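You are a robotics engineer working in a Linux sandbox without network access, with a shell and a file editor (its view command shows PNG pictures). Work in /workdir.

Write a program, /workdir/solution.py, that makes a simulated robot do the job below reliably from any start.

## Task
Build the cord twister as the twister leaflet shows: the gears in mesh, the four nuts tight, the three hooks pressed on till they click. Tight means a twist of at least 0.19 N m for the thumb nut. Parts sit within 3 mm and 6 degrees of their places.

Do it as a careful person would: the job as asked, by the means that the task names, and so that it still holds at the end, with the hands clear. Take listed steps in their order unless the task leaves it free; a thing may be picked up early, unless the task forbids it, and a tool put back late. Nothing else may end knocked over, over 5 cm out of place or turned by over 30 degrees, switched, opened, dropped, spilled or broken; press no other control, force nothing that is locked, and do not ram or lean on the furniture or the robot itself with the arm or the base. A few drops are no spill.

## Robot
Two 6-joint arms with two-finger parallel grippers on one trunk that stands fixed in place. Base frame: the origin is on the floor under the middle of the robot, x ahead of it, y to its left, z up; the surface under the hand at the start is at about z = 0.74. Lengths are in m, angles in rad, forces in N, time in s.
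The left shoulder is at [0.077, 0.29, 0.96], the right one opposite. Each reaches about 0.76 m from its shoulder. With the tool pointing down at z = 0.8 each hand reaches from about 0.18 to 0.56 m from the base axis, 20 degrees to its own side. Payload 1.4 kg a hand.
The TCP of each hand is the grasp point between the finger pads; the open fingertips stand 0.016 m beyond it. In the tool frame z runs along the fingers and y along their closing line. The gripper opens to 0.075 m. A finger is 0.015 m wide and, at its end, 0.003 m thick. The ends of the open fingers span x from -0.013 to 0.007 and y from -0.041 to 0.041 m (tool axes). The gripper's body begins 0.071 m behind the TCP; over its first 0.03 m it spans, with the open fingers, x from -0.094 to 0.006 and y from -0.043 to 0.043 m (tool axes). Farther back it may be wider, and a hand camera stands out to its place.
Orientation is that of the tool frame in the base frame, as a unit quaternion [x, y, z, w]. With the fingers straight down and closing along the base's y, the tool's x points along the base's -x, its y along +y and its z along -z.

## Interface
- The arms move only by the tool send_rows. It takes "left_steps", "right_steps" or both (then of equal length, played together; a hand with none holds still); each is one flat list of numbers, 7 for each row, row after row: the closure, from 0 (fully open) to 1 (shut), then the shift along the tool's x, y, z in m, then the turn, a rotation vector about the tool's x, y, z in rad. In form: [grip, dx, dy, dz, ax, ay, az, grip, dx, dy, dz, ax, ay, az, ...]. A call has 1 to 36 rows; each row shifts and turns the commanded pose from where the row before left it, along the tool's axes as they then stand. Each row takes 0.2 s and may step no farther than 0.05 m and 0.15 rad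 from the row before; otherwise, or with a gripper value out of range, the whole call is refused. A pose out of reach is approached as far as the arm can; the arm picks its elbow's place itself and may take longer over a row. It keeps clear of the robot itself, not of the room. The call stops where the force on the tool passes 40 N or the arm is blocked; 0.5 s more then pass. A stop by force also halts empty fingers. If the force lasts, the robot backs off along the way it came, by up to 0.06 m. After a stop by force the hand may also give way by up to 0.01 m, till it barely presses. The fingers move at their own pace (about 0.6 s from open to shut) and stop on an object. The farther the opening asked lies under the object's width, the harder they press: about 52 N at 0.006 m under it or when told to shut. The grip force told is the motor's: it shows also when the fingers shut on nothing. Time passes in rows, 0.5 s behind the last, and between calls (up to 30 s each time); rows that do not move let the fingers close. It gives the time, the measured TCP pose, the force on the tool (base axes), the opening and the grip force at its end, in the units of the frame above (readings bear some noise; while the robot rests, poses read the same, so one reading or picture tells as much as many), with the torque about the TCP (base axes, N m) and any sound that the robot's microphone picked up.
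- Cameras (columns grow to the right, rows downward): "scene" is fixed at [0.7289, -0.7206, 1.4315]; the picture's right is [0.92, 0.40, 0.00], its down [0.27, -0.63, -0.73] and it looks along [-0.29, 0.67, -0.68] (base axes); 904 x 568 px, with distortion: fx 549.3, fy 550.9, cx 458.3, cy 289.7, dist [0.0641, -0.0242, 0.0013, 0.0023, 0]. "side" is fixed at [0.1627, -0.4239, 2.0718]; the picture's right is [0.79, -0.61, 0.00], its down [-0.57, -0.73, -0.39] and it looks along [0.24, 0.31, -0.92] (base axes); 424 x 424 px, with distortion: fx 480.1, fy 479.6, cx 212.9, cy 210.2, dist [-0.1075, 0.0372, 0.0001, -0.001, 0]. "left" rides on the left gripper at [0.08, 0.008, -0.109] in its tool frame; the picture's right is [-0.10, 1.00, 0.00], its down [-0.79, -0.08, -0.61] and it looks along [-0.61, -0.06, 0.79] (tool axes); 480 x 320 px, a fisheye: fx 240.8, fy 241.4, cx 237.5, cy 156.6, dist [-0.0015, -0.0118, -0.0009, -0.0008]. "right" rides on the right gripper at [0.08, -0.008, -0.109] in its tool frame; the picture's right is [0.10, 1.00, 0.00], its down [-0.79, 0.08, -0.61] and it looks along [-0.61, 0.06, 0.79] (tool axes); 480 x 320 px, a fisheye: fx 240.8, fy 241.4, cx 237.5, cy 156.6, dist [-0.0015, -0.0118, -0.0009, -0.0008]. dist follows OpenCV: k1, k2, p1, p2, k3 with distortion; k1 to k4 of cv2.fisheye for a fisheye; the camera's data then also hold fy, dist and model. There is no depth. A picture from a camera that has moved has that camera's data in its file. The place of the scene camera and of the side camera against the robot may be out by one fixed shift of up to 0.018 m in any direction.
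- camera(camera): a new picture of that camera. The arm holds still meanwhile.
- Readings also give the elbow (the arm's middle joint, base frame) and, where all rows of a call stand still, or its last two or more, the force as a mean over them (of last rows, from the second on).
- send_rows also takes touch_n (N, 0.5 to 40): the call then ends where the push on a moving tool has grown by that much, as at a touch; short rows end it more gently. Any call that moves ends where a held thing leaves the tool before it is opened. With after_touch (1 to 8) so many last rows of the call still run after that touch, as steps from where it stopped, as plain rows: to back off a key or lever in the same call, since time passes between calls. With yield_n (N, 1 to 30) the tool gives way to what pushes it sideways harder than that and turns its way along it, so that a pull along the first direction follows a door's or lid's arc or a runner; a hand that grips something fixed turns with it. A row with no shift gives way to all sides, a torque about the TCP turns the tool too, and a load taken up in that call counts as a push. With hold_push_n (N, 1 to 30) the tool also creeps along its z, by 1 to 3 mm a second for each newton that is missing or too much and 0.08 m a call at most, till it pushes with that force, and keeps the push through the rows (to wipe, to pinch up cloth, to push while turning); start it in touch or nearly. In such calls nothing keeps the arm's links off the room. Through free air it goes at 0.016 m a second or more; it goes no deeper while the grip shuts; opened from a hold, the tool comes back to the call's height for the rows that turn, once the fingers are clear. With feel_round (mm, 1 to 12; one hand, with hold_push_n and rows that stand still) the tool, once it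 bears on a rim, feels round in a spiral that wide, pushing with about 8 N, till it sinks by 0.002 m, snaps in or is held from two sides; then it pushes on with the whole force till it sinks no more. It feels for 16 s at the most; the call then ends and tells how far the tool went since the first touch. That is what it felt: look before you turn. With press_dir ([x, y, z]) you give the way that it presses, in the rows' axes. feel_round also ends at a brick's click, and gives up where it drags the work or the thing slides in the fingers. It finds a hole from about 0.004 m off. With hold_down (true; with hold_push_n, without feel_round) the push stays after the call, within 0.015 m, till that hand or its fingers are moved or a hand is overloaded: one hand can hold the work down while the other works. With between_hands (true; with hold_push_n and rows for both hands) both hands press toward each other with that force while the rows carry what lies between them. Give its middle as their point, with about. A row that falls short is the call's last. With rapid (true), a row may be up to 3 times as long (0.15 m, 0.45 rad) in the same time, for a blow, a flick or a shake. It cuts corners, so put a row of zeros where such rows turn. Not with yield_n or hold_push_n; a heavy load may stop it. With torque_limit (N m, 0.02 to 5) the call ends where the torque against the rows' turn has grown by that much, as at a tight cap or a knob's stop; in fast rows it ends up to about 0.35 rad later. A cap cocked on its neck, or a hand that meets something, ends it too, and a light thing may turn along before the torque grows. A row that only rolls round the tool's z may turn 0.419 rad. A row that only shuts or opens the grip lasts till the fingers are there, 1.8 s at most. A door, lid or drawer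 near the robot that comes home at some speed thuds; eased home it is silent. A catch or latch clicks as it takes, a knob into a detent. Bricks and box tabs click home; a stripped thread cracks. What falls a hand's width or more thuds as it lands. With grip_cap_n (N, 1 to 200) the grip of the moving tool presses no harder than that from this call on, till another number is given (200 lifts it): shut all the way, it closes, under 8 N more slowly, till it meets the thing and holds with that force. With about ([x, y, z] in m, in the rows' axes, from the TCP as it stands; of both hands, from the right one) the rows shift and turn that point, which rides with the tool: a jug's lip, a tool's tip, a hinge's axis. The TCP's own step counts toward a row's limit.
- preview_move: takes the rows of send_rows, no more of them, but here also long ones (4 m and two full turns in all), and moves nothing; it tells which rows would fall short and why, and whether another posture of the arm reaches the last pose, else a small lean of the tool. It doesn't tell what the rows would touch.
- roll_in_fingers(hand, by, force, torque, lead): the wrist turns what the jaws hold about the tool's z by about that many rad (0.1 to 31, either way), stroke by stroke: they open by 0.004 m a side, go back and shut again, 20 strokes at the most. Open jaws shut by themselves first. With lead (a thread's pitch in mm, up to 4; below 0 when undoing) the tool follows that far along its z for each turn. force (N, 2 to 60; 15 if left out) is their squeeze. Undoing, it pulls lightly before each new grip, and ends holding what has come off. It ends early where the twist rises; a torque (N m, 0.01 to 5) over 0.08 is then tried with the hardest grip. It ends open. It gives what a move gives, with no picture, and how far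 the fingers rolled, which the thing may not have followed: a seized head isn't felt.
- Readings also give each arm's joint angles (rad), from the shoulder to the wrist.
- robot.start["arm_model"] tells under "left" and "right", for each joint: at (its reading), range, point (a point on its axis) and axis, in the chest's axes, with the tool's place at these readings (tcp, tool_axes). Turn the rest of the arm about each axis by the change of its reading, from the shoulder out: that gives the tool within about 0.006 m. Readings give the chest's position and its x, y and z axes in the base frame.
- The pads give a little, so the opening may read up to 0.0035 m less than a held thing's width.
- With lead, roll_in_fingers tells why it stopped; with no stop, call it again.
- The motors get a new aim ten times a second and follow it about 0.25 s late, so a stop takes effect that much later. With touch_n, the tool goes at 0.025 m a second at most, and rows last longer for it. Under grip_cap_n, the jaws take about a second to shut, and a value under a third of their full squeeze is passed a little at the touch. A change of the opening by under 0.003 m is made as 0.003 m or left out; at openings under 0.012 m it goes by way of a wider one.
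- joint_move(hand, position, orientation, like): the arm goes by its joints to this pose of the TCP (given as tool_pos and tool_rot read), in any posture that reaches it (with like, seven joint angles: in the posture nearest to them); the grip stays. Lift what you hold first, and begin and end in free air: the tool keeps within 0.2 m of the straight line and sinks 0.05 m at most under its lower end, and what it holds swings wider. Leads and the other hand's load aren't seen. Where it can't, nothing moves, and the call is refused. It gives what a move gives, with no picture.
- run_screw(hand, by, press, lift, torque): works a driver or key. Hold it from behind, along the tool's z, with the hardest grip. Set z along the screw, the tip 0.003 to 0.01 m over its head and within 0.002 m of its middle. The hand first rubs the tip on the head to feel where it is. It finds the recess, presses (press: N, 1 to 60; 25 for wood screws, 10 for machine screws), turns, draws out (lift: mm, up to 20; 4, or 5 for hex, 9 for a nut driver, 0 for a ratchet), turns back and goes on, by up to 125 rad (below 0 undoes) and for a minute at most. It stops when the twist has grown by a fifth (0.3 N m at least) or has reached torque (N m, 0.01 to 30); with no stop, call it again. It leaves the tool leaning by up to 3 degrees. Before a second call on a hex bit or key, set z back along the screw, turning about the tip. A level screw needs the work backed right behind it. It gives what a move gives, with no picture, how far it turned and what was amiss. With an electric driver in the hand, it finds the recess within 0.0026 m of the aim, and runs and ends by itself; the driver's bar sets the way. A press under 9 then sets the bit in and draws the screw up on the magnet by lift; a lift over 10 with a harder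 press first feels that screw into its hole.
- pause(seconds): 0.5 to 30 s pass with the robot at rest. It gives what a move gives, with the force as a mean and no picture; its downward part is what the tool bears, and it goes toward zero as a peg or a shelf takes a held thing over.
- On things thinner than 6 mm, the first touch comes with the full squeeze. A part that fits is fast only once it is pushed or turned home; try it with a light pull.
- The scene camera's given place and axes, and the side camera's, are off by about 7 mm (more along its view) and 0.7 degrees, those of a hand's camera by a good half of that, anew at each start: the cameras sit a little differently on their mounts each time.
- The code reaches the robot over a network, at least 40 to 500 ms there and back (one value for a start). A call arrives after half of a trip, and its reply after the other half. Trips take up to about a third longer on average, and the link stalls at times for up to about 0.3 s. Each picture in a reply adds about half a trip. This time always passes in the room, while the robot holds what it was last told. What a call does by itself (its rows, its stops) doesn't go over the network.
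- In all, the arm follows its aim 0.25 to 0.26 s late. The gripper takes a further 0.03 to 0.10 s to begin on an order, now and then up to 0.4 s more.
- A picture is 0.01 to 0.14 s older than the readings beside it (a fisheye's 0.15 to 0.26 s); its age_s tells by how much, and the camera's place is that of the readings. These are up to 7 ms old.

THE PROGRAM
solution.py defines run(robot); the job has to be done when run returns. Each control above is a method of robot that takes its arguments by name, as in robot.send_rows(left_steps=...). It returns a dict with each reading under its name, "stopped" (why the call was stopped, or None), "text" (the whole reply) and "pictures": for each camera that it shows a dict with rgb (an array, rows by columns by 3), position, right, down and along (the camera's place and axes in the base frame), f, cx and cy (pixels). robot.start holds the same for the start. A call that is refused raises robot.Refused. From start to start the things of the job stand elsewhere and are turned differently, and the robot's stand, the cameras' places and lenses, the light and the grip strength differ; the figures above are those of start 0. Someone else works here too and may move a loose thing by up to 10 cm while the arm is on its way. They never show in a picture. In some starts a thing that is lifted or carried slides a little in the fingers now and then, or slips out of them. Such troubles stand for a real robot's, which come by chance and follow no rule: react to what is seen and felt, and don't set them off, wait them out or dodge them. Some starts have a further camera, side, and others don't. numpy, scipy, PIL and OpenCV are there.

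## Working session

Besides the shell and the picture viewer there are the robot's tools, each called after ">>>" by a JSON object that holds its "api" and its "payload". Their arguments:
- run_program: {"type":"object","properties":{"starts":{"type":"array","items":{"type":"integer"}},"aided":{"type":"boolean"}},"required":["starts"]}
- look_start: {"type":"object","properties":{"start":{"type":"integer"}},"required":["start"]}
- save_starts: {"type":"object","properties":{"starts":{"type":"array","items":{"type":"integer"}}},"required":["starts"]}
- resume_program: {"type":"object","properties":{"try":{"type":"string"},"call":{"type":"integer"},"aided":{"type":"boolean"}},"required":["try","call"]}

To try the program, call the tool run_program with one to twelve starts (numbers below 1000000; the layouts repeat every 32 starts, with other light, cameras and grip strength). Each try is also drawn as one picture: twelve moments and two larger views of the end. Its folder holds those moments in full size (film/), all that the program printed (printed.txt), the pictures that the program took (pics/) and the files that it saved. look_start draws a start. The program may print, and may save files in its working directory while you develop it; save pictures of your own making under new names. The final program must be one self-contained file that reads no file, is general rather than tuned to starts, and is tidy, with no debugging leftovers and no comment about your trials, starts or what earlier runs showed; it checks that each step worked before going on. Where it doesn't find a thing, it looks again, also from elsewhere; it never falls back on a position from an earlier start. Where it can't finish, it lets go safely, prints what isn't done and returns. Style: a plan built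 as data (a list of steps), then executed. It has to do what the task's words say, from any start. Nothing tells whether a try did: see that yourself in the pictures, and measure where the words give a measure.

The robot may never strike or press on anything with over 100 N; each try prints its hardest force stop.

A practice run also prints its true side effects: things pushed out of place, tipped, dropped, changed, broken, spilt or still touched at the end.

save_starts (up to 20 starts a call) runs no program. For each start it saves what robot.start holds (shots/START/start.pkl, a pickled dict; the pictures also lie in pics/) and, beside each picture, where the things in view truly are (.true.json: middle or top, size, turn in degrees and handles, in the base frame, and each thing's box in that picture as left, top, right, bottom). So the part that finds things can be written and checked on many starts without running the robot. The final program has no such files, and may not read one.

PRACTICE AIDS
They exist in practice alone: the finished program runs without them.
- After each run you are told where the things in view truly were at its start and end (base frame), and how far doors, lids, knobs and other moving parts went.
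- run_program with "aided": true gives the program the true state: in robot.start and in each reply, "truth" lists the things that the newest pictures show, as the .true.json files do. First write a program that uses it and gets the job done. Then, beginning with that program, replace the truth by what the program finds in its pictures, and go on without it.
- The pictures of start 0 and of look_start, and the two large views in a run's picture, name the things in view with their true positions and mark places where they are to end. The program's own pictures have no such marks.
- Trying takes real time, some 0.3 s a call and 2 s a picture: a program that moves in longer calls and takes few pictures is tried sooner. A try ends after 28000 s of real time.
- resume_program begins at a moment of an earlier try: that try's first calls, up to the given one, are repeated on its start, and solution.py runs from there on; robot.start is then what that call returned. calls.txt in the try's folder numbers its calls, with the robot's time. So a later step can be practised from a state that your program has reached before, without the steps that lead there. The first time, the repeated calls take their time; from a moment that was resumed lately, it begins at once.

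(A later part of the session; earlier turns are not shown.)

```bash
cd /workdir; cat src/e_vision.py src/f_hand.py
```

```text
# ---------------------------------------------------------------- pictures

class Shot:
    """One picture with its lens, the camera's pose and the bodies of the hand that took it."""

    def __init__(self, picture):
        self.rgb = np.asarray(picture["rgb"])
        self.focal = np.array([picture["f"], picture.get("fy", picture["f"])], float)
        self.centre = np.array([picture["cx"], picture["cy"]], float)
        self.lens = np.array(picture.get("dist", np.zeros(5)), float)
        self.fisheye = picture.get("model") == "fisheye"
        axes = np.array([picture["right"], picture["down"], picture["along"]], float).T
        self.told = pose(Rotation.from_matrix(axes).as_matrix(), picture["position"])
        self.frame, self.blockers = self.told, []
        self.prepare()

    def prepare(self):
        self.image = cv2.GaussianBlur(self.rgb.astype(np.float32), (0, 0), 0.7)
        across, down = (cv2.Sobel(self.image, cv2.CV_32F, *order, scale=1 / 8) for order in ((1, 0), (0, 1)))
        xx, xy, yy = (across * across).sum(2), (across * down).sum(2), (down * down).sum(2)
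        self.grain = np.sqrt(np.median(xx + yy))
        self.slant = np.dstack([xx - yy, 2 * xy]) / (xx + yy + (3 + 2 * self.grain) ** 2)[..., None]

    @property
    def eye(self):
        return self.frame[:3, 3]

    def from_tool(self):
        """The same shot in the axes of the tool that took it."""
        shot = copy.copy(self)
        shot.frame, shot.blockers = inverse(self.tool) @ self.frame, [Body(self.blockers[0].shape, pose())]
        return shot

    def pixels(self, points):
        local = (np.asarray(points) - self.eye) @ self.frame[:3, :3]
        x, y, z = np.moveaxis(local, -1, 0)
        k = self.lens
        if self.fisheye:
            radius = np.hypot(x, y) + 1e-12
            angle = np.arctan2(radius, z)
            square = np.minimum(angle * angle, 2)
            gain = angle * (1 + square * (k[0] + square * (k[1] + square * (k[2] + square * k[3])))) / radius
            return np.stack([x * gain, y * gain], -1) * self.focal + self.centre
        x, y = x / np.maximum(z, 1e-3), y / np.maximum(z, 1e-3)
        square = np.minimum(x * x + y * y, 1.5)
        gain = 1 + square * (k[0] + square * (k[1] + square * k[4]))
        return np.stack([x * gain + 2 * k[2] * x * y + k[3] * (square + 2 * x * x),
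                         y * gain + 2 * k[3] * x * y + k[2] * (square + 2 * y * y)], -1) * self.focal + self.centre

    def rays(self, pixels):
        matrix = np.array([[self.focal[0], 0, self.centre[0]], [0, self.focal[1], self.centre[1]], [0, 0, 1]])
        straighten = cv2.fisheye.undistortPoints if self.fisheye else cv2.undistortPoints
        flat = straighten(np.array(pixels, float).reshape(-1, 1, 2), matrix, self.lens).reshape(-1, 2)
        return unit(np.c_[flat, np.ones(len(flat))]) @ self.frame[:3, :3].T

    def on_level(self, pixels, z):
        rays = self.rays(pixels)
        return self.eye + rays * ((z - self.eye[2]) / np.minimum(rays[:, 2], -0.02))[:, None]

    def shows(self, points, others=()):
        """Which points are inside the picture and behind neither the hand nor the other bodies."""
        pixels = self.pixels(points)
        seen = ((pixels > 3) & (pixels < np.array(self.rgb.shape[1::-1]) - 4)).all(1)
        if self.fisheye:
            seen &= np.linalg.norm((pixels - self.centre) / self.focal, axis=1) < 1
        for body, grown in [(b, 1.5 * MM) for b in self.blockers] + [(b, -0.2 * MM) for b in others]:
            if seen.any():
                rays, centre = points[seen] - self.eye, body.middle - self.eye
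                along = np.clip(rays @ centre / (rays * rays).sum(1), 0, 1)
                if np.linalg.norm(along[:, None] * rays - centre, axis=1).min() < body.shape.radius + 2 * MM:
                    seen[seen] = ~body.hides(self.eye, points[seen], grown=grown)
        return seen

    def sample(self, pixels, image=None, smooth=cv2.INTER_LINEAR):
        image = self.image if image is None else image
        pixels = np.asarray(pixels, np.float32)
        flat = pixels.reshape(-1, 1, 2) if pixels.ndim < 3 else pixels
        values = cv2.remap(image, flat, None, smooth, borderMode=cv2.BORDER_REPLICATE)
        return values.reshape(pixels.shape[:-1] + image.shape[2:])

    def outline(self, body, others=()):
        """The body's visible edge points, their pixels and edge normals, and the share in view."""
        eye = apply(inverse(body.frame), self.eye)
        local, directions = body.shape.edges(eye)
        facing = ~body.shape.hides(eye, local)
        local, directions = local[facing], directions[facing]
        seen = self.shows(apply(body.frame, local), others)
        local, directions = local[seen], directions[seen]
        pixels = self.pixels(apply(body.frame, local))
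        along = unit(self.pixels(apply(body.frame, local + 1e-4 * directions)) - pixels)
        return local, pixels, np.c_[-along[:, 1], along[:, 0]], seen.mean()

    def agreement(self, pixels, normals):
        """Per edge point, from 1 on an edge that runs the right way to -1 on one that runs across."""
        double = np.c_[normals[:, 0] ** 2 - normals[:, 1] ** 2, 2 * normals[:, 0] * normals[:, 1]]
        return (self.sample(pixels, self.slant) * double).sum(-1)

    def nearest_edges(self, pixels, normals, sigma):
        """Offsets to the likeliest edge along each normal, and how much each one counts."""
        steps = np.arange(-np.ceil(2.5 * sigma) - 0.5, np.ceil(2.5 * sigma) + 0.51, 0.5)
        lines = pixels[:, None] + steps[:, None] * normals[:, None]
        along = np.c_[normals[:, 1], -normals[:, 0]][:, None]
        colour = sum(self.sample(lines + k * along, smooth=cv2.INTER_CUBIC) for k in (-1, 0, 1)) / 3
        slope, steps = np.linalg.norm(colour[:, 2:] - colour[:, :-2], axis=2), steps[1:-1]
        peak = (slope[:, 1:-1] >= slope[:, :-2]) & (slope[:, 1:-1] > slope[:, 2:])
        score = peak * np.minimum(slope[:, 1:-1], 25) * np.exp(-0.5 * (steps[1:-1] / sigma) ** 2)
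        row, best = np.arange(len(pixels)), score.argmax(1) + 1
        before, top, after = slope[row, best - 1], slope[row, best], slope[row, best + 1]
        offsets = steps[best] + np.clip(0.25 * (before - after) / np.minimum(before - 2 * top + after, -1e-6), -1, 1)
        return offsets, (score.max(1) > 0) * np.clip((top - 1 - self.grain) / 8, 0, 1)

    def match(self, body, others=()):
        """How well the body's outline lies on edges of the picture (0 to 1), and the share in view."""
        _, pixels, normals, share = self.outline(body, others)
        if len(pixels) < 8:
            return 0.0, 0.0
        offsets, weights = self.nearest_edges(pixels, normals, 1.0)
        straight = self.agreement(pixels + offsets[:, None] * normals, normals)
        return float(np.mean(weights * np.exp(-(offsets / 1.1) ** 2) * np.clip(straight * 2, 0, 1))), share

    def slide(self, body, others=()):
        """The body moved across the line of sight, within its doubt, to where its outline fits best."""
        _, pixels, normals, _ = self.outline(body, others)
        middle = body.middle
        _, gain = jacobian(lambda step: self.pixels(middle + step), np.zeros(3))
        blur = gain @ body.doubt[:3, :3] @ gain.T + np.eye(2)
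        reach = np.minimum(np.ceil(3 * np.sqrt(np.diag(blur))), 30)
        if len(pixels) < 8:
            return body.frame
        shifts = np.stack(grid(*[np.arange(-r, r + 1) for r in reach]), -1)
        thin = slice(None, None, 1 + len(pixels) // 200)
        score = self.agreement(pixels[thin] + shifts[:, None], normals[thin]).mean(1)
        score -= 0.012 * (shifts @ np.linalg.inv(blur) * shifts).sum(1)
        return shifted(body.frame, body.doubt[:3, :3] @ gain.T @ np.linalg.solve(blur - 0.99 * np.eye(2), shifts[score.argmax()]))


def fit(body, shots, others=(), start=None, sigmas=(2.5, 1.8, 1.3, 1.0, 1.0), noise=1.2):
    """The body's pose and doubt after matching its edges in the shots, weighed against what was known."""
    moved = Body(body.shape, body.frame if start is None else start)
    known = np.linalg.inv(body.doubt)
    normal = known
    for sigma in sigmas:
        found = []
        for shot in shots:
            local, pixels, normals, _ = shot.outline(moved, others)
            if len(local) >= 8:
                offsets, weights = shot.nearest_edges(pixels, normals, sigma)
                targets = pixels + offsets[:, None] * normals
                weights = weights * np.clip(0.3 + 1.5 * shot.agreement(targets, normals), 0.05, 1)
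                found.append((shot, local, normals, targets, weights))
        for _ in range(2):
            normal, pull = known, known @ difference(moved.frame, body.frame)
            for shot, local, normals, targets, weights in found:
                points = apply(moved.frame, local)
                miss, slope = jacobian(lambda s: ((shot.pixels(points + s) - targets) * normals).sum(1), np.zeros(3))
                slope = np.c_[slope, np.cross(points - moved.frame[:3, 3], slope)]
                weights = weights / (1 + (miss / (0.5 * sigma)) ** 2) / noise ** 2
                normal, pull = normal + slope.T @ (weights[:, None] * slope), pull + slope.T @ (weights * miss)
            moved.frame = nudged(moved.frame, -np.linalg.solve(normal, pull))
    moved.doubt = np.linalg.inv(normal)
    return moved


def track(body, shot, others=()):
    """Follows a body into a new shot. Gives the body, how well it matches, and the share in view."""
    tries = [fit(body, [shot], others, start) for start in (body.frame, shot.slide(body, others))]
    scores = [shot.match(found, others) for found in tries]
    best = int(scores[1][0] > scores[0][0] + 0.02)
    return tries[best], *scores[best]


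# ---------------------------------------------------------------- hand

FINGER_BACK = np.array([(-7.2, 0, 16), (-17.7, 0, 5), (-27.2, 0, -10), (-36.6, 0, -25), (-46.9, 0, -40)])
FINGER_OUTSIDE = np.array([(6.3, 2.3, 16), (6.8, 4.2, 3), (6.7, 6.6, -10), (8.4, 9.4, -22), (8.6, 14.7, -35),
                           (9.0, 20.3, -50)])
# Cross sections of a finger: z, then from and to in x, then its thickness.
FINGER_CUTS = np.array([(16, -7, 6.5, 3), (3, -17, 7, 4.8), (-10, -27, 7, 7.2), (-22, -35, 8, 10), (-40, -49, 9, 18),
                        (-55, -72, 9, 23), (-71, -94, 9, 25)])
OPENING = 75 * MM


def hand_shape(width):
    """Fingers and palm, as they block the hand camera's view."""
    hulls = [box((-94, -46, -105), (9, 46, -66))]
    for side, (a, b) in itertools.product((1, -1), ((0, 2), (2, 3), (3, 6))):
        hulls.append([(x, side * (width / MM / 2 + y), z) for z, back, front, thick in FINGER_CUTS[[a, b]]
                      for x in (back, front) for y in (0.6, thick)])
    return Shape(hulls=hulls)


@functools.lru_cache(maxsize=64)
def hand_balls(width):
    """Balls (x, y, z, radius) that fill the fingers, the palm and the wrist."""
    balls = []
    for z in (14.5, 11, 7, 3, -2, -7, -13, -20, -28, -38, -49, -61):
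        back, front, thick = (np.interp(-z, -FINGER_CUTS[:, 0], FINGER_CUTS[:, k]) for k in (1, 2, 3))
        radius = thick / 2
        count = int(np.ceil((front - back - thick) / max(3.5, 1.3 * radius))) + 1
        balls += [(x, side * (width / MM / 2 + radius), z, radius)
                  for x in np.linspace(back + radius, front - radius, count) for side in (1, -1)]
    balls += [(x, y, -84, 16) for x in np.linspace(-80, -8, 5) for y in np.linspace(-34, 34, 5)]
    balls += [(-44, 0, z, 36) for z in (-120, -150, -180)] + [(-44, 0, -225, 48), (-95, 0, -168, 40)]
    return np.array(balls) * MM


def camera_balls(camera):
    """Balls that fill the hand camera and its rod."""
    lens = camera[:3, 3] / MM
    housing = lens - 4 * camera[:3, 2]
    balls = [(*(housing + camera[:3, :3] @ corner), 8) for corner in box((-6, -6, -6), (6, 6, 6))]
    balls += [(*(lens + share * (np.array([-44, 0, -112]) - lens)), 6) for share in np.linspace(0.12, 0.75, 9)]
    return np.array(balls) * MM


class Hand:
    """Moves one arm. Its public poses are true ones; the motors' readings differ by the joint offsets."""

    def __init__(self, robot, side):
        start = robot.start
        self.robot, self.side = robot, side
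        self.arm = Arm(start["arm_model"][side], np.array(start["chest position"]))
        self.told_mount = inverse(self.arm.start) @ Shot(start["pictures"][side]).told
        self.mount, self.offsets, self.stand = self.told_mount, np.zeros(6), np.zeros(3)
        self.command, self.adrift = self.arm.start, 0
        self.gap, self.load = OPENING, None
        self.note(start)

    def note(self, reply):
        self.reply = reply
        self.reading = pose(Rotation.from_quat(reply[self.side + "_tool_rot"]).as_matrix(),
                            reply[self.side + "_tool_pos"])
        self.width = reply[self.side + "_grip_width"]
        self.force = np.array(reply[self.side + "_contact_force"])

    def true(self, reading):
        return self.frame_at(self.arm.joints(reading))

    def joints(self, frame):
        return self.arm.joints(shifted(frame, -self.stand)) - self.offsets

    def frame_at(self, joints):
        return shifted(self.arm.forward(joints + self.offsets), self.stand)

    def margin(self, frame):
        return self.arm.margin(self.joints(frame))

    def balls(self, width, load=None):
        """Balls that fill the hand and the load, a body in the tool's axes."""
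        balls = np.vstack([hand_balls(width), camera_balls(self.mount)])
        if load is None:
            return balls
        skin = apply(load.frame, np.vstack([load.shape.bulk.skin, load.shape.marks[::8, :3]]))
        return np.vstack([balls, np.c_[skin, np.zeros(len(skin))]])

    @property
    def frame(self):
        return self.true(self.reading)

    @property
    def aim(self):
        return self.true(self.command)

    def rows(self, frames, gaps, stride, twist):
        """Rows that take the command through the frames, none longer than stride or twist."""
        rows, command = [], self.command
        for target, gap in zip(self.arm.forward(self.joints(np.array(frames))), gaps):
            step = difference(target, command)
            count = int(np.ceil(max(np.linalg.norm(step[:3]) / stride, np.linalg.norm(step[3:]) / twist, 1e-9)))
            for _ in range(count):
                local = command[:3, :3].T @ step.reshape(2, 3).T / count
                command = nudged(command, step / count)
                rows.append(([float(np.clip(1 - gap / OPENING, 0, 1)), *local.T.ravel().tolist()], command))
        return rows

    def play(self, frames, gaps=None, rest=0, stride=0.045, twist=0.14, **options):
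        """Commands the frames in turn and rests for some rows. Gives why it stopped early, if it did."""
        frames = list(frames) + [frames[-1]] * rest
        gaps = list(np.broadcast_to(self.gap if gaps is None else gaps, len(frames) - rest))
        rows = self.rows(frames, gaps + gaps[-1:] * rest, stride, twist)
        for first in range(0, len(rows), 36):
            chunk = rows[first:first + 36]
            reply = self.robot.send_rows(**{self.side + "_steps": [x for row, _ in chunk for x in row]}, **options)
            self.note(reply)
            self.command, self.gap = chunk[-1][1], (1 - chunk[-1][0][0]) * OPENING
            if reply["stopped"]:
                self.command, self.adrift = self.reading, 3
                return reply["stopped"]
        return None

    def go(self, frames, rest=0, **options):
        """Moves through free air."""
        stopped = self.play(frames, rest=rest, **options)
        if stopped:
            raise Trouble(f"the {self.side} hand was stopped: {stopped}")

    def settle(self, target, within=0.5 * MM, tries=4):
        """Corrects for the joints' friction till the hand is at the target."""
        for _ in range(tries):
            miss = difference(target, self.frame)
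            if np.linalg.norm(miss[:3]) < within and np.linalg.norm(miss[3:]) < 12 * within:
                break
            self.go([nudged(self.aim, miss)], rest=1)

    def set_gap(self, gap, **options):
        self.go([self.aim], gaps=gap, **options)

    def look(self):
        shot = Shot(self.robot.camera(camera=self.side)["pictures"][self.side])
        shot.hand, shot.width, shot.reading = self, self.width, shot.told @ inverse(self.told_mount)
        self.place_shot(shot)
        return shot

    def place_shot(self, shot):
        shot.tool = self.true(shot.reading)
        shot.frame = shot.tool @ self.mount
        shot.blockers = [Body(hand_shape(shot.width), shot.tool)]


def find_mount(hand, shots):
    """The camera's true place on the hand, and its doubt, from the outline of the dark fingers."""
    def outline(shot, mount):
        shot.frame = mount
        marks, inward = [], []
        for side in (1, -1):
            for line, way in ((FINGER_BACK, side), (FINGER_OUTSIDE, -side)):
                if line is FINGER_OUTSIDE or shot.width > 30 * MM:
                    marks.append(path_marks((line + (0, shot.width / MM / 2 + 0.6, 0)) * (1, side, 1), 2.5))
                    inward += [way] * len(marks[-1])
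        points, directions = np.vstack(marks)[:, :3] * MM, np.vstack(marks)[:, 3:]
        pixels = shot.pixels(points)
        along = unit(shot.pixels(points + 1e-4 * directions) - pixels)
        normals = np.c_[-along[:, 1], along[:, 0]]
        return points, pixels, normals * (np.sign(normals[:, 0]) * inward)[:, None]

    def darkening(shot, pixels, normals, half):
        return (shot.sample(pixels - half * normals) - shot.sample(pixels + half * normals)).mean(-1)

    shifts = np.stack(grid(np.arange(-24, 25.0), np.arange(-24, 25.0)), -1)
    score = 0
    for shot in shots:
        _, pixels, normals = outline(shot, hand.told_mount)
        score = score + darkening(shot, pixels + shifts[:, None], normals, 3).clip(-30, 30).mean(1)
    sideways = -shifts[score.argmax()] / shots[0].focal * np.linalg.norm(hand.told_mount[:3, 3])
    mount = shifted(hand.told_mount, hand.told_mount[:3, :2] @ sideways)
    known = np.linalg.inv(spread(4 * MM, 0.35 * DEG))
    for sigma in (5, 4, 3, 2, 1.5, 1, 1):
        normal, pull = known, known @ difference(mount, hand.told_mount)
        for shot in shots:
            points, pixels, normals = outline(shot, mount)
            steps = np.arange(-2 * sigma, 2 * sigma + 0.01, 0.1)
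            contrast = darkening(shot, pixels + steps[:, None, None] * normals, normals, 0.8)
            best = (contrast * np.exp(-0.1 * (steps / sigma) ** 2)[:, None]).argmax(0)
            targets = pixels + steps[best, None] * normals

            def misses(step):
                shot.frame = nudged(mount, step)
                return ((shot.pixels(points) - targets) * normals).sum(1)

            miss, slope = jacobian(misses, np.zeros(6))
            weights = np.clip(contrast.max(0) / 12 - 0.2, 0, 1) / (1 + (miss / (0.6 * sigma)) ** 2) / len(shots)
            normal, pull = normal + slope.T @ (weights[:, None] * slope), pull + slope.T @ (weights * miss)
        mount = nudged(mount, -np.linalg.solve(normal, pull))
    return mount, np.linalg.inv(normal)
```

```bash
cd /workdir; cat src/g_space.py src/h_calibrate.py src/i_grasp.py
```

```text
# ---------------------------------------------------------------- free space

def between(start, goal, count):
    return nudged(start, np.linspace(0, 1, count + 1)[:, None] * difference(goal, start))


def lengths(path, place, spin):
    """The lengths of a path's pieces, in units of place metres or spin radians, whichever is more."""
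    steps = difference(path[1:], path[:-1])
    return np.maximum(np.linalg.norm(steps[:, :3], axis=1) / place, np.linalg.norm(steps[:, 3:], axis=1) / spin)


def clearance(balls, frames, bodies):
    """For each frame, the least gap between the balls that ride on it and the bodies."""
    points = apply(frames, balls[:, :3])
    low, high = points.min((0, 1)), points.max((0, 1))
    least = np.full(len(frames), 0.05)
    for body in bodies:
        if np.linalg.norm(body.middle - np.clip(body.middle, low, high)) < body.shape.radius + 0.1:
            near = body.distance(frames[:, :3, 3], 0.35) < 0.35
            gaps = body.distance(points[near], 0.1) - balls[:, 3]
            least[near] = np.minimum(least[near], gaps.min(1, initial=1))
    return least


def route(hand, start, goal, bodies, room=20 * MM):
    """Waypoints from start to goal that keep the hand and its load off the bodies; None if there are none."""
    balls = hand.balls(max(hand.gap, hand.width), hand.load)

    def allowed(frames):
        return np.clip(hand.joints(frames), hand.arm.low, hand.arm.high)

    def raised(frames, level):
        lowest = (apply(frames, balls[:, :3])[..., 2] - balls[:, 3]).min(1)
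        return hand.frame_at(allowed(shifted(frames, np.outer(np.maximum(level - lowest, 0), UP))))

    for level in (0, 0.79, 0.82, 0.855, 0.89, 0.92, 0.95):
        ends = raised(np.array([start, goal]), level)
        first, last = allowed(ends)
        middle = raised(hand.frame_at(np.linspace(first, last, 3 + int(abs(last - first).max() / 0.025))), level)
        rise, sink = (between(a, b, 1 + int(lengths(np.array([a, b]), 8 * MM, 0.04)[0]))
                      for a, b in ((start, middle[0]), (middle[-1], goal)))
        path = np.concatenate([rise[:-1], middle, sink[1:]])
        gaps = clearance(balls, path, bodies)
        way = np.r_[0, np.cumsum(lengths(path, 1, 10))]
        needed = np.minimum(room, np.minimum(gaps[0] + 0.1 * way, gaps[-1] + 0.1 * (way[-1] - way)))
        if np.all(gaps > needed - 2 * MM):
            beats = np.r_[0, np.cumsum(lengths(path, np.clip(gaps[1:], 0.012, 0.043), 0.135))]
            at = np.interp(np.linspace(0, beats[-1], 2 + int(beats[-1])), beats, np.arange(len(path)))[1:]
            piece = np.minimum(at.astype(int), len(path) - 2)
            return nudged(path[piece], (at - piece)[:, None] * difference(path[piece + 1], path[piece]))
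    return None


def viewpoints(hand, target, bodies, distances, tilts=range(-20, 51, 10), sways=range(-75, 76, 15), leans=(17,)):
    """Tool poses in free air from which the hand camera sees the target ahead of the fingers."""
    sway, tilt, distance, lean = grid(np.radians(sways), np.radians(tilts), distances, np.radians(leans))
    axes = tool_axes(heading(target - hand.arm.root) + sway, tilt)
    sight = np.stack([-np.sin(lean), 0 * lean, np.cos(lean)], -1)
    frames = pose(axes, target - (axes @ (distance[:, None] * sight + hand.mount[:3, 3])[..., None])[..., 0])
    frames = frames[hand.margin(frames) > 0.08]
    return frames[clearance(hand.balls(OPENING, hand.load), frames, bodies) > 25 * MM] if len(frames) else frames

# ---------------------------------------------------------------- calibration

def find_base(shot):
    """The base as this shot alone places it, found by its brown bushes on green; None if it is not seen."""
    red, green, blue = np.moveaxis(shot.image, -1, 0)
    brown = ((red - green) / (red + green + blue + 20) > 0.05) & (red > 1.3 * blue)
    plate = (green > 1.08 * red) & (green > 0.92 * blue)
    count, labels, stats, centres = cv2.connectedComponentsWithStats(brown.astype(np.uint8))
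    spots = []
    for k in range(1, count):
        if 12 < stats[k, 4] < 1500:
            inner, outer = (cv2.dilate(np.uint8(labels == k), np.ones((n, n), np.uint8)) for n in (5, 9))
            if plate[outer > inner].mean() > 0.4:
                spots.append(centres[k])
    if len(spots) < 4:
        return None
    spots = shot.on_level(spots, PLATE_LEVEL + 8 * MM)
    found = []
    for centre in spots:
        arms = spots[np.argsort(np.linalg.norm(spots - centre, axis=1))[1:4]] - centre
        star = np.mean(np.exp(3j * heading(arms)))
        if abs(star) > 0.8 and np.all(abs(np.linalg.norm(arms, axis=1) - SHAFT_CIRCLE * MM) < 10 * MM):
            for yaw in np.angle(star) / 3 + np.radians([0, 120, 240]):
                guess = pose(about("z", yaw), [*centre[:2], PLATE_LEVEL])
                rough = Body(BASE, guess, spread(10 * MM, 3 * DEG))
                body = fit(rough, [shot], sigmas=(5, 4, 3, 2, 1.5, 1, 1))
                found.append((shot.match(body)[0], body))
    score, body = max(found, key=lambda entry: entry[0], default=(0, None))
    return body if score > 0.3 else None


def calibrate(hands, views, base):
    """Finds the joint offsets, the camera mounts and the base's pose that agree with all views of the base.

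    views holds, for each hand, pairs of a shot and the base's pose and doubt as that shot placed it.
    """
    mounts = [find_mount(hand, [shot for shot, _ in seen]) for hand, seen in zip(hands, views)]
    records = []
    for hand, seen in zip(hands, views):
        for shot, body in seen:
            hand.place_shot(shot)
            doubt = body.doubt + spread(0.5 * MM, 0.12 * DEG)
            records.append((hand, hand.arm.joints(shot.reading), inverse(shot.frame) @ body.frame,
                            np.linalg.cholesky(np.linalg.inv(doubt)).T))

    def adopt(x):
        for hand, (mount, _), own in zip(hands, mounts, x[4:].reshape(2, 15)):
            hand.offsets, hand.stand, hand.mount = own[:6], own[6:9], nudged(mount, own[9:])
        return nudged(base.frame, [*x[:3], 0, 0, x[3]])

    def view_misses(x):
        frame = adopt(x)
        return np.array([weight @ difference(hand.frame_at(joints) @ hand.mount @ seen, frame)
                         for hand, joints, seen, weight in records])

    arm_doubt = np.diag(np.r_[np.radians([0.6, 0.8, 0.8, 2.5, 2.5, 2.5]), 8 * MM, 2 * MM, 1 * MM] ** 2)
    known = np.linalg.inv(block_diag(np.diag(np.r_[0.1, 0.1, 0.3 * MM, 1] ** 2),
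                                     arm_doubt, mounts[0][1], arm_doubt, mounts[1][1]))
    x = np.zeros(len(known))
    for scale in (100, 30, 10, 5, 4, 4):
        misses, slopes = jacobian(view_misses, x)
        weights = 1 / (1 + (misses ** 2).sum(1) / scale ** 2)
        x = x - np.linalg.solve(known + np.einsum("v,vij,vik->jk", weights, slopes, slopes),
                                known @ x + np.einsum("v,vij,vi->j", weights, slopes, misses))
    return Body(BASE, adopt(x), spread(0.7 * MM, 0.15 * DEG)), np.linalg.norm(view_misses(x), axis=1)


def consensus(bases):
    """The upright pose that most sightings of the base agree on."""
    frames = np.array([body.frame for body in bases])
    yaws = heading(frames[:, :3, 0])
    yaw = yaws[abs(wrap(yaws[:, None] - yaws)).sum(1).argmin()]
    alike = abs(wrap(yaws - yaw)) < 10 * DEG
    place = [*np.median(frames[alike, :2, 3], 0), PLATE_LEVEL]
    return Body(BASE, pose(about("z", yaw + np.median(wrap(yaws[alike] - yaw))), place))

# ---------------------------------------------------------------- grasps

SPARE_GAP = 10 * MM
FLIPPED = about("x", np.pi)


def pad_contact(points):
    """Which points (x, y, z in the tool's axes) lie between the finger pads."""
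    x, z = points[..., 0] / MM, points[..., 2] / MM
    return (z < 15.5) & (z > -14) & (x < 6) & (x > np.interp(-z, -FINGER_CUTS[:, 0], FINGER_CUTS[:, 1]) + 1)


class Kind:
    """A kind of part.

    holds are the round sections (bottom, top, diameter) that the fingers may pinch. rests maps the tilts at which
    it may be let go on the bench to the tilts at which it then lies. teeth is how often its outline repeats in a
    turn, if its turn matters. flips tells that both ends are alike.
    """

    def __init__(self, name, shape, holds, rests, teeth=0, flips=False):
        self.name, self.shape, self.rests, self.teeth, self.flips = name, shape, rests, teeth, flips
        tables = [self.pinches(*np.array(hold) * MM) for hold in holds]
        self.grasps, self.widths, self.flaws = (np.concatenate(column) for column in zip(*tables))

    def pinches(self, bottom, top, width):
        """Tool poses in the part's axes that close along its y, with their widths and what each lacks in hold."""
        pads = np.array([(-4, 0, 0), (-2, 0, 5), (0, 0, 9), (0, 0, 12.5)]) * MM
        heights = np.linspace(bottom + 2 * MM, top - 2 * MM, 2 + int((top - bottom) / (7 * MM)))
        tilt, pad, height = grid(np.radians(np.arange(-180, 180, 5)), np.arange(len(pads)), heights)
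        axes = tool_axes(0, tilt)
        grasps = pose(axes, np.outer(height, UP) - (axes @ pads[pad][..., None])[..., 0])
        line = apply(inverse(grasps), np.outer(np.arange(bottom + 0.25 * MM, top, 0.5 * MM), UP))
        errors = 1.5 * MM * np.array([(1, 0, 0), (-1, 0, 0), (0, 0, 1), (0, 0, -1)])
        contact = np.min([pad_contact(line + error).sum(1) for error in errors], 0) * 0.5 * MM
        free = clearance(hand_balls(width + 4 * MM), grasps, [Body(self.shape, pose())])
        good = (contact > 1.9 * MM) & (free > 1.5 * MM)
        flaws = 1.5 * np.clip(1 - contact / (10 * MM), 0, 1) ** 2 + 0.5 * (pad == 3) + 0.1 * (pad == 2)
        return grasps[good], np.full(good.sum(), width), flaws[good]


class Stances:
    """The ways in which the hands can hold a part at any of the given frames, each with a cost.

    The costs first count reach and height alone; check adds the nearness of obstacles.
    """

    def __init__(self, hands, kind, frames, grasps, widths):
        self.hands, self.kind, self.frames = hands, kind, frames
        rise = frames[:, 2, :3] @ grasps[:, :3, [0, 2]].transpose(2, 1, 0)
        at, grasp = np.nonzero((rise[1] < -0.15) & (rise[0] < 0.7) & (abs(frames[:, 2, 1:2]) < 0.55))
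        floors = np.minimum(apply(frames, kind.shape.skin)[..., 2].min(1), MAT_LEVEL).clip(TABLE_LEVEL)
        columns = []
        for k, hand in enumerate(hands):
            balls = hand.balls(20 * MM)
            balls = balls[ConvexHull(balls[:, :3]).vertices]
            for piece in np.array_split(np.arange(len(at)), 1 + len(at) // 20000):
                tools = frames[at[piece]] @ grasps[grasp[piece]]
                margin = hand.margin(tools)
                heights = tools[:, 2, 3:] + tools[:, 2, :3] @ balls[:, :3].T - balls[:, 3]
                room = np.minimum(heights.min(1) - TABLE_LEVEL, heights[:, balls[:, 2] > 0].min(1) - floors[at[piece]])
                good = (margin > 0.02) & (room > LEAST_ROOM)
                tools, piece = tools[good], piece[good]
                cost = (np.clip(1 - margin[good] / 0.4, 0, 1) ** 2 + 0.6 * (1 + tools[:, 2, 2])
                        + 2 * abs(tools[:, 2, 1]) + 0.05 * abs(hand.joints(tools)[:, 5]))
                columns.append((np.full(len(piece), k), at[piece], grasp[piece], tools, cost, crowding(room[good])))
        self.hand, self.at, self.grasp, self.tools, self.plain, crowded = map(np.concatenate, zip(*columns))
        self.widths, self.cost = widths[self.grasp], self.plain + crowded
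        self.checked, self.ways = np.zeros(len(self.cost), bool), np.tile(UP, (len(self.cost), 1))

    def check(self, chosen, obstacles):
        """Finds the way in and out of the chosen stances, straight up or along the fingers, and their true costs."""
        own = [Body(self.kind.shape, pose())]
        for k, width in set(zip(self.hand[chosen], self.widths[chosen])):
            these = chosen[(self.hand[chosen] == k) & (self.widths[chosen] == width)]
            hand, tools = self.hands[k], self.tools[these]
            balls, bodies = hand.balls(width + SPARE_GAP), obstacles(hand)
            to_part = inverse(self.frames[self.at[these]])

            def scrapes(ways):
                return np.any([clearance(balls, to_part @ shifted(tools, s * MM * ways), own) < 1.5 * MM
                               for s in (6, 14, 24)], 0)

            ways = np.where(scrapes(UP)[:, None], -tools[:, :3, 2], UP)
            path = [tools, shifted(tools, 15 * MM * UP), shifted(tools, HOVER * ways)]
            room = np.min([clearance(balls, frames, bodies) - extra * MM for frames, extra in zip(path, (0, 1, 3))], 0)
            blocked = (room < LEAST_ROOM) | scrapes(ways) | (hand.margin(path[2]) < 0.01)
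            self.cost[these] = np.where(blocked, np.inf, self.plain[these] + crowding(room))
            self.checked[these], self.ways[these] = True, ways


HOVER, LEAST_ROOM = 35 * MM, 1.5 * MM


def crowding(room):
    return 2 * np.clip(1 - room / (6 * MM), 0, 1) ** 2


def spins(frame, start=0.0):
    return frame @ pose(about("z", start + np.radians(np.arange(0, 360, 10))))


def resting_frames(kind, spot):
    """Frames in which the part may be let go on the spot, and a label of the pose that each one ends in."""
    frames, labels = [], []
    for (tilt, rest), sign, yaw in itertools.product(kind.rests.items(), (1, -1), range(0, 360, 20)):
        if tilt or sign > 0:
            axes = about("z", yaw * DEG) @ about("y", sign * tilt * DEG)
            middle, lowest = axes @ kind.shape.middle, (kind.shape.skin @ axes[2]).min()
            frames.append(pose(axes, spot - [middle[0], middle[1], lowest]))
            labels.append((*spot, rest, (yaw + 90 - 90 * sign) % 360 if rest % 180 else 0))
    return frames, labels


class Move:
    """One pick and put: the hand, its pose and way out at either end, and the part's frame at the far end."""

    def __init__(self, stances, pick, put, final, cost):
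        self.hand, self.width = stances.hands[stances.hand[pick]], stances.widths[pick]
        self.pick, self.put, self.final, self.cost = stances.tools[pick], stances.tools[put], final, cost
        self.pick_way, self.put_way = stances.ways[pick], stances.ways[put]
        self.goal = stances.frames[stances.at[put]]


def plan_move(hands, part, goals, spots, obstacles):
    """The first move of the cheapest chain that takes the part to a goal, setting it down on spots if need be.

    goals are pairs of a frame and a cost. The search runs over poses of the part and grasps, linked by stances.
    """
    kind, axes = part.kind, part.frame[:3, :3]
    level = np.arctan2(-axes[2, 1], -axes[2, 0]) if abs(axes[2, 2]) < 0.99 else 0.0
    ends = [(frame, cost) for frame, cost in goals] + [(flipped(f, kind), cost) for f, cost in goals if kind.flips]
    frames = [spins(frame, level) for frame in [part.frame] + [frame for frame, _ in ends]]
    extra = np.repeat([0] + [cost for _, cost in ends], 36)
    places = [0] * 36 + [1] * 36 * len(ends)
    phases = list(np.arange(len(places)) % (36 // np.gcd(36, kind.teeth))) if part.meshes else [0] * len(places)
    names = {}
    for spot in spots:
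        resting, labels = resting_frames(kind, spot)
        frames.append(np.array(resting).reshape(-1, 4, 4))
        places += [names.setdefault(label, 2 + len(names)) for label in labels]
    stances = Stances(hands, kind, np.concatenate(frames), kind.grasps, kind.widths)
    padding = np.zeros(len(places) - len(extra), int)
    place, extra, phase = (np.r_[column, padding][stances.at] for column in (places, extra, phases))
    _, grasp = np.unique((phase * 2 + stances.hand) * len(kind.grasps) + stances.grasp, return_inverse=True)
    flaws = kind.flaws[stances.grasp]

    def least(index, values):
        found = np.full(max(len(names) + 2, index.max(initial=0) + 1), np.inf)
        np.minimum.at(found, index, values)
        return found

    def spread_from(source, leave, arrive):
        """Least costs from the source pose to each stance's pose and grasp."""
        at_pose = np.where(np.arange(len(names) + 2) == source, 0, np.inf)
        for _ in range(3 if spots else 1):
            in_hand = least(grasp, at_pose[place] + leave)
            at_pose = np.minimum(at_pose, least(place, in_hand[grasp] + arrive))
        return at_pose[place], in_hand[grasp]

    for _ in range(200):
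        picks = np.where(place == 1, np.inf, stances.cost + flaws + 3 * (place > 1))
        puts = np.where(place == 0, np.inf, stances.cost + extra)
        before_pick, before_put = spread_from(0, picks, puts)
        after_put, after_pick = spread_from(1, puts, picks)
        through = np.minimum(before_pick + picks + after_pick, before_put + puts + after_put)
        best = through.min(initial=np.inf)
        if np.isinf(best):
            return None
        if np.all(stances.checked[through < best + 1e-6]):
            pick = np.where(place == 0, picks + after_pick, np.inf).argmin()
            put = np.where(grasp == grasp[pick], puts + after_put, np.inf).argmin()
            return Move(stances, pick, put, place[put] == 1, best)
        waiting = np.flatnonzero(~stances.checked & np.isfinite(through))
        stances.check(waiting[np.argsort(through[waiting])[:150]], obstacles)
    return None


def flipped(frame, kind):
    return frame @ pose(FLIPPED, 2 * kind.shape.middle[2] * UP)


DRIVE = Kind("drive gear", DRIVE_GEAR, [(43.2, 54.5, 15.8), (54.5, 68, 7.4), (34, 43.2, 53.5)], {54: 54, 40: 54, 70: 54},
             teeth=20)
PINION = Kind("small gear", SMALL_GEAR, [(20.8, 32.2, 15.8), (32.2, 50, 7.4)], {39: 39, 55: 39}, teeth=12)
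SLEEVE = Kind("spacer", SPACER, [(0, 35.5, 15.8)], {0: 0, 90: 90, 180: 180}, flips=True)
THUMB_NUT = Kind("thumb nut", NUT, [(6, 14, 24.8)], {0: 0, 12: 0, 50: 50, 65: 50, 90: 90, 100: 90})
STRAND_HOOK = Kind("hook", HOOK, [(0, 17, 17.4)], {0: 0, 12: 0, 90: 90})
LID = Kind("cover", COVER, [(4, 22.5, 21.6)], {0: 0}, teeth=1)


class Part(Body):
    """A part of the kit. seen_from is the hand and the joints at its last sighting."""

    def __init__(self, kind, frame, doubt):
        super().__init__(kind.shape, frame, doubt)
        self.kind, self.seen_from, self.fitted, self.meshes = kind, None, False, kind in (PINION, LID)
```

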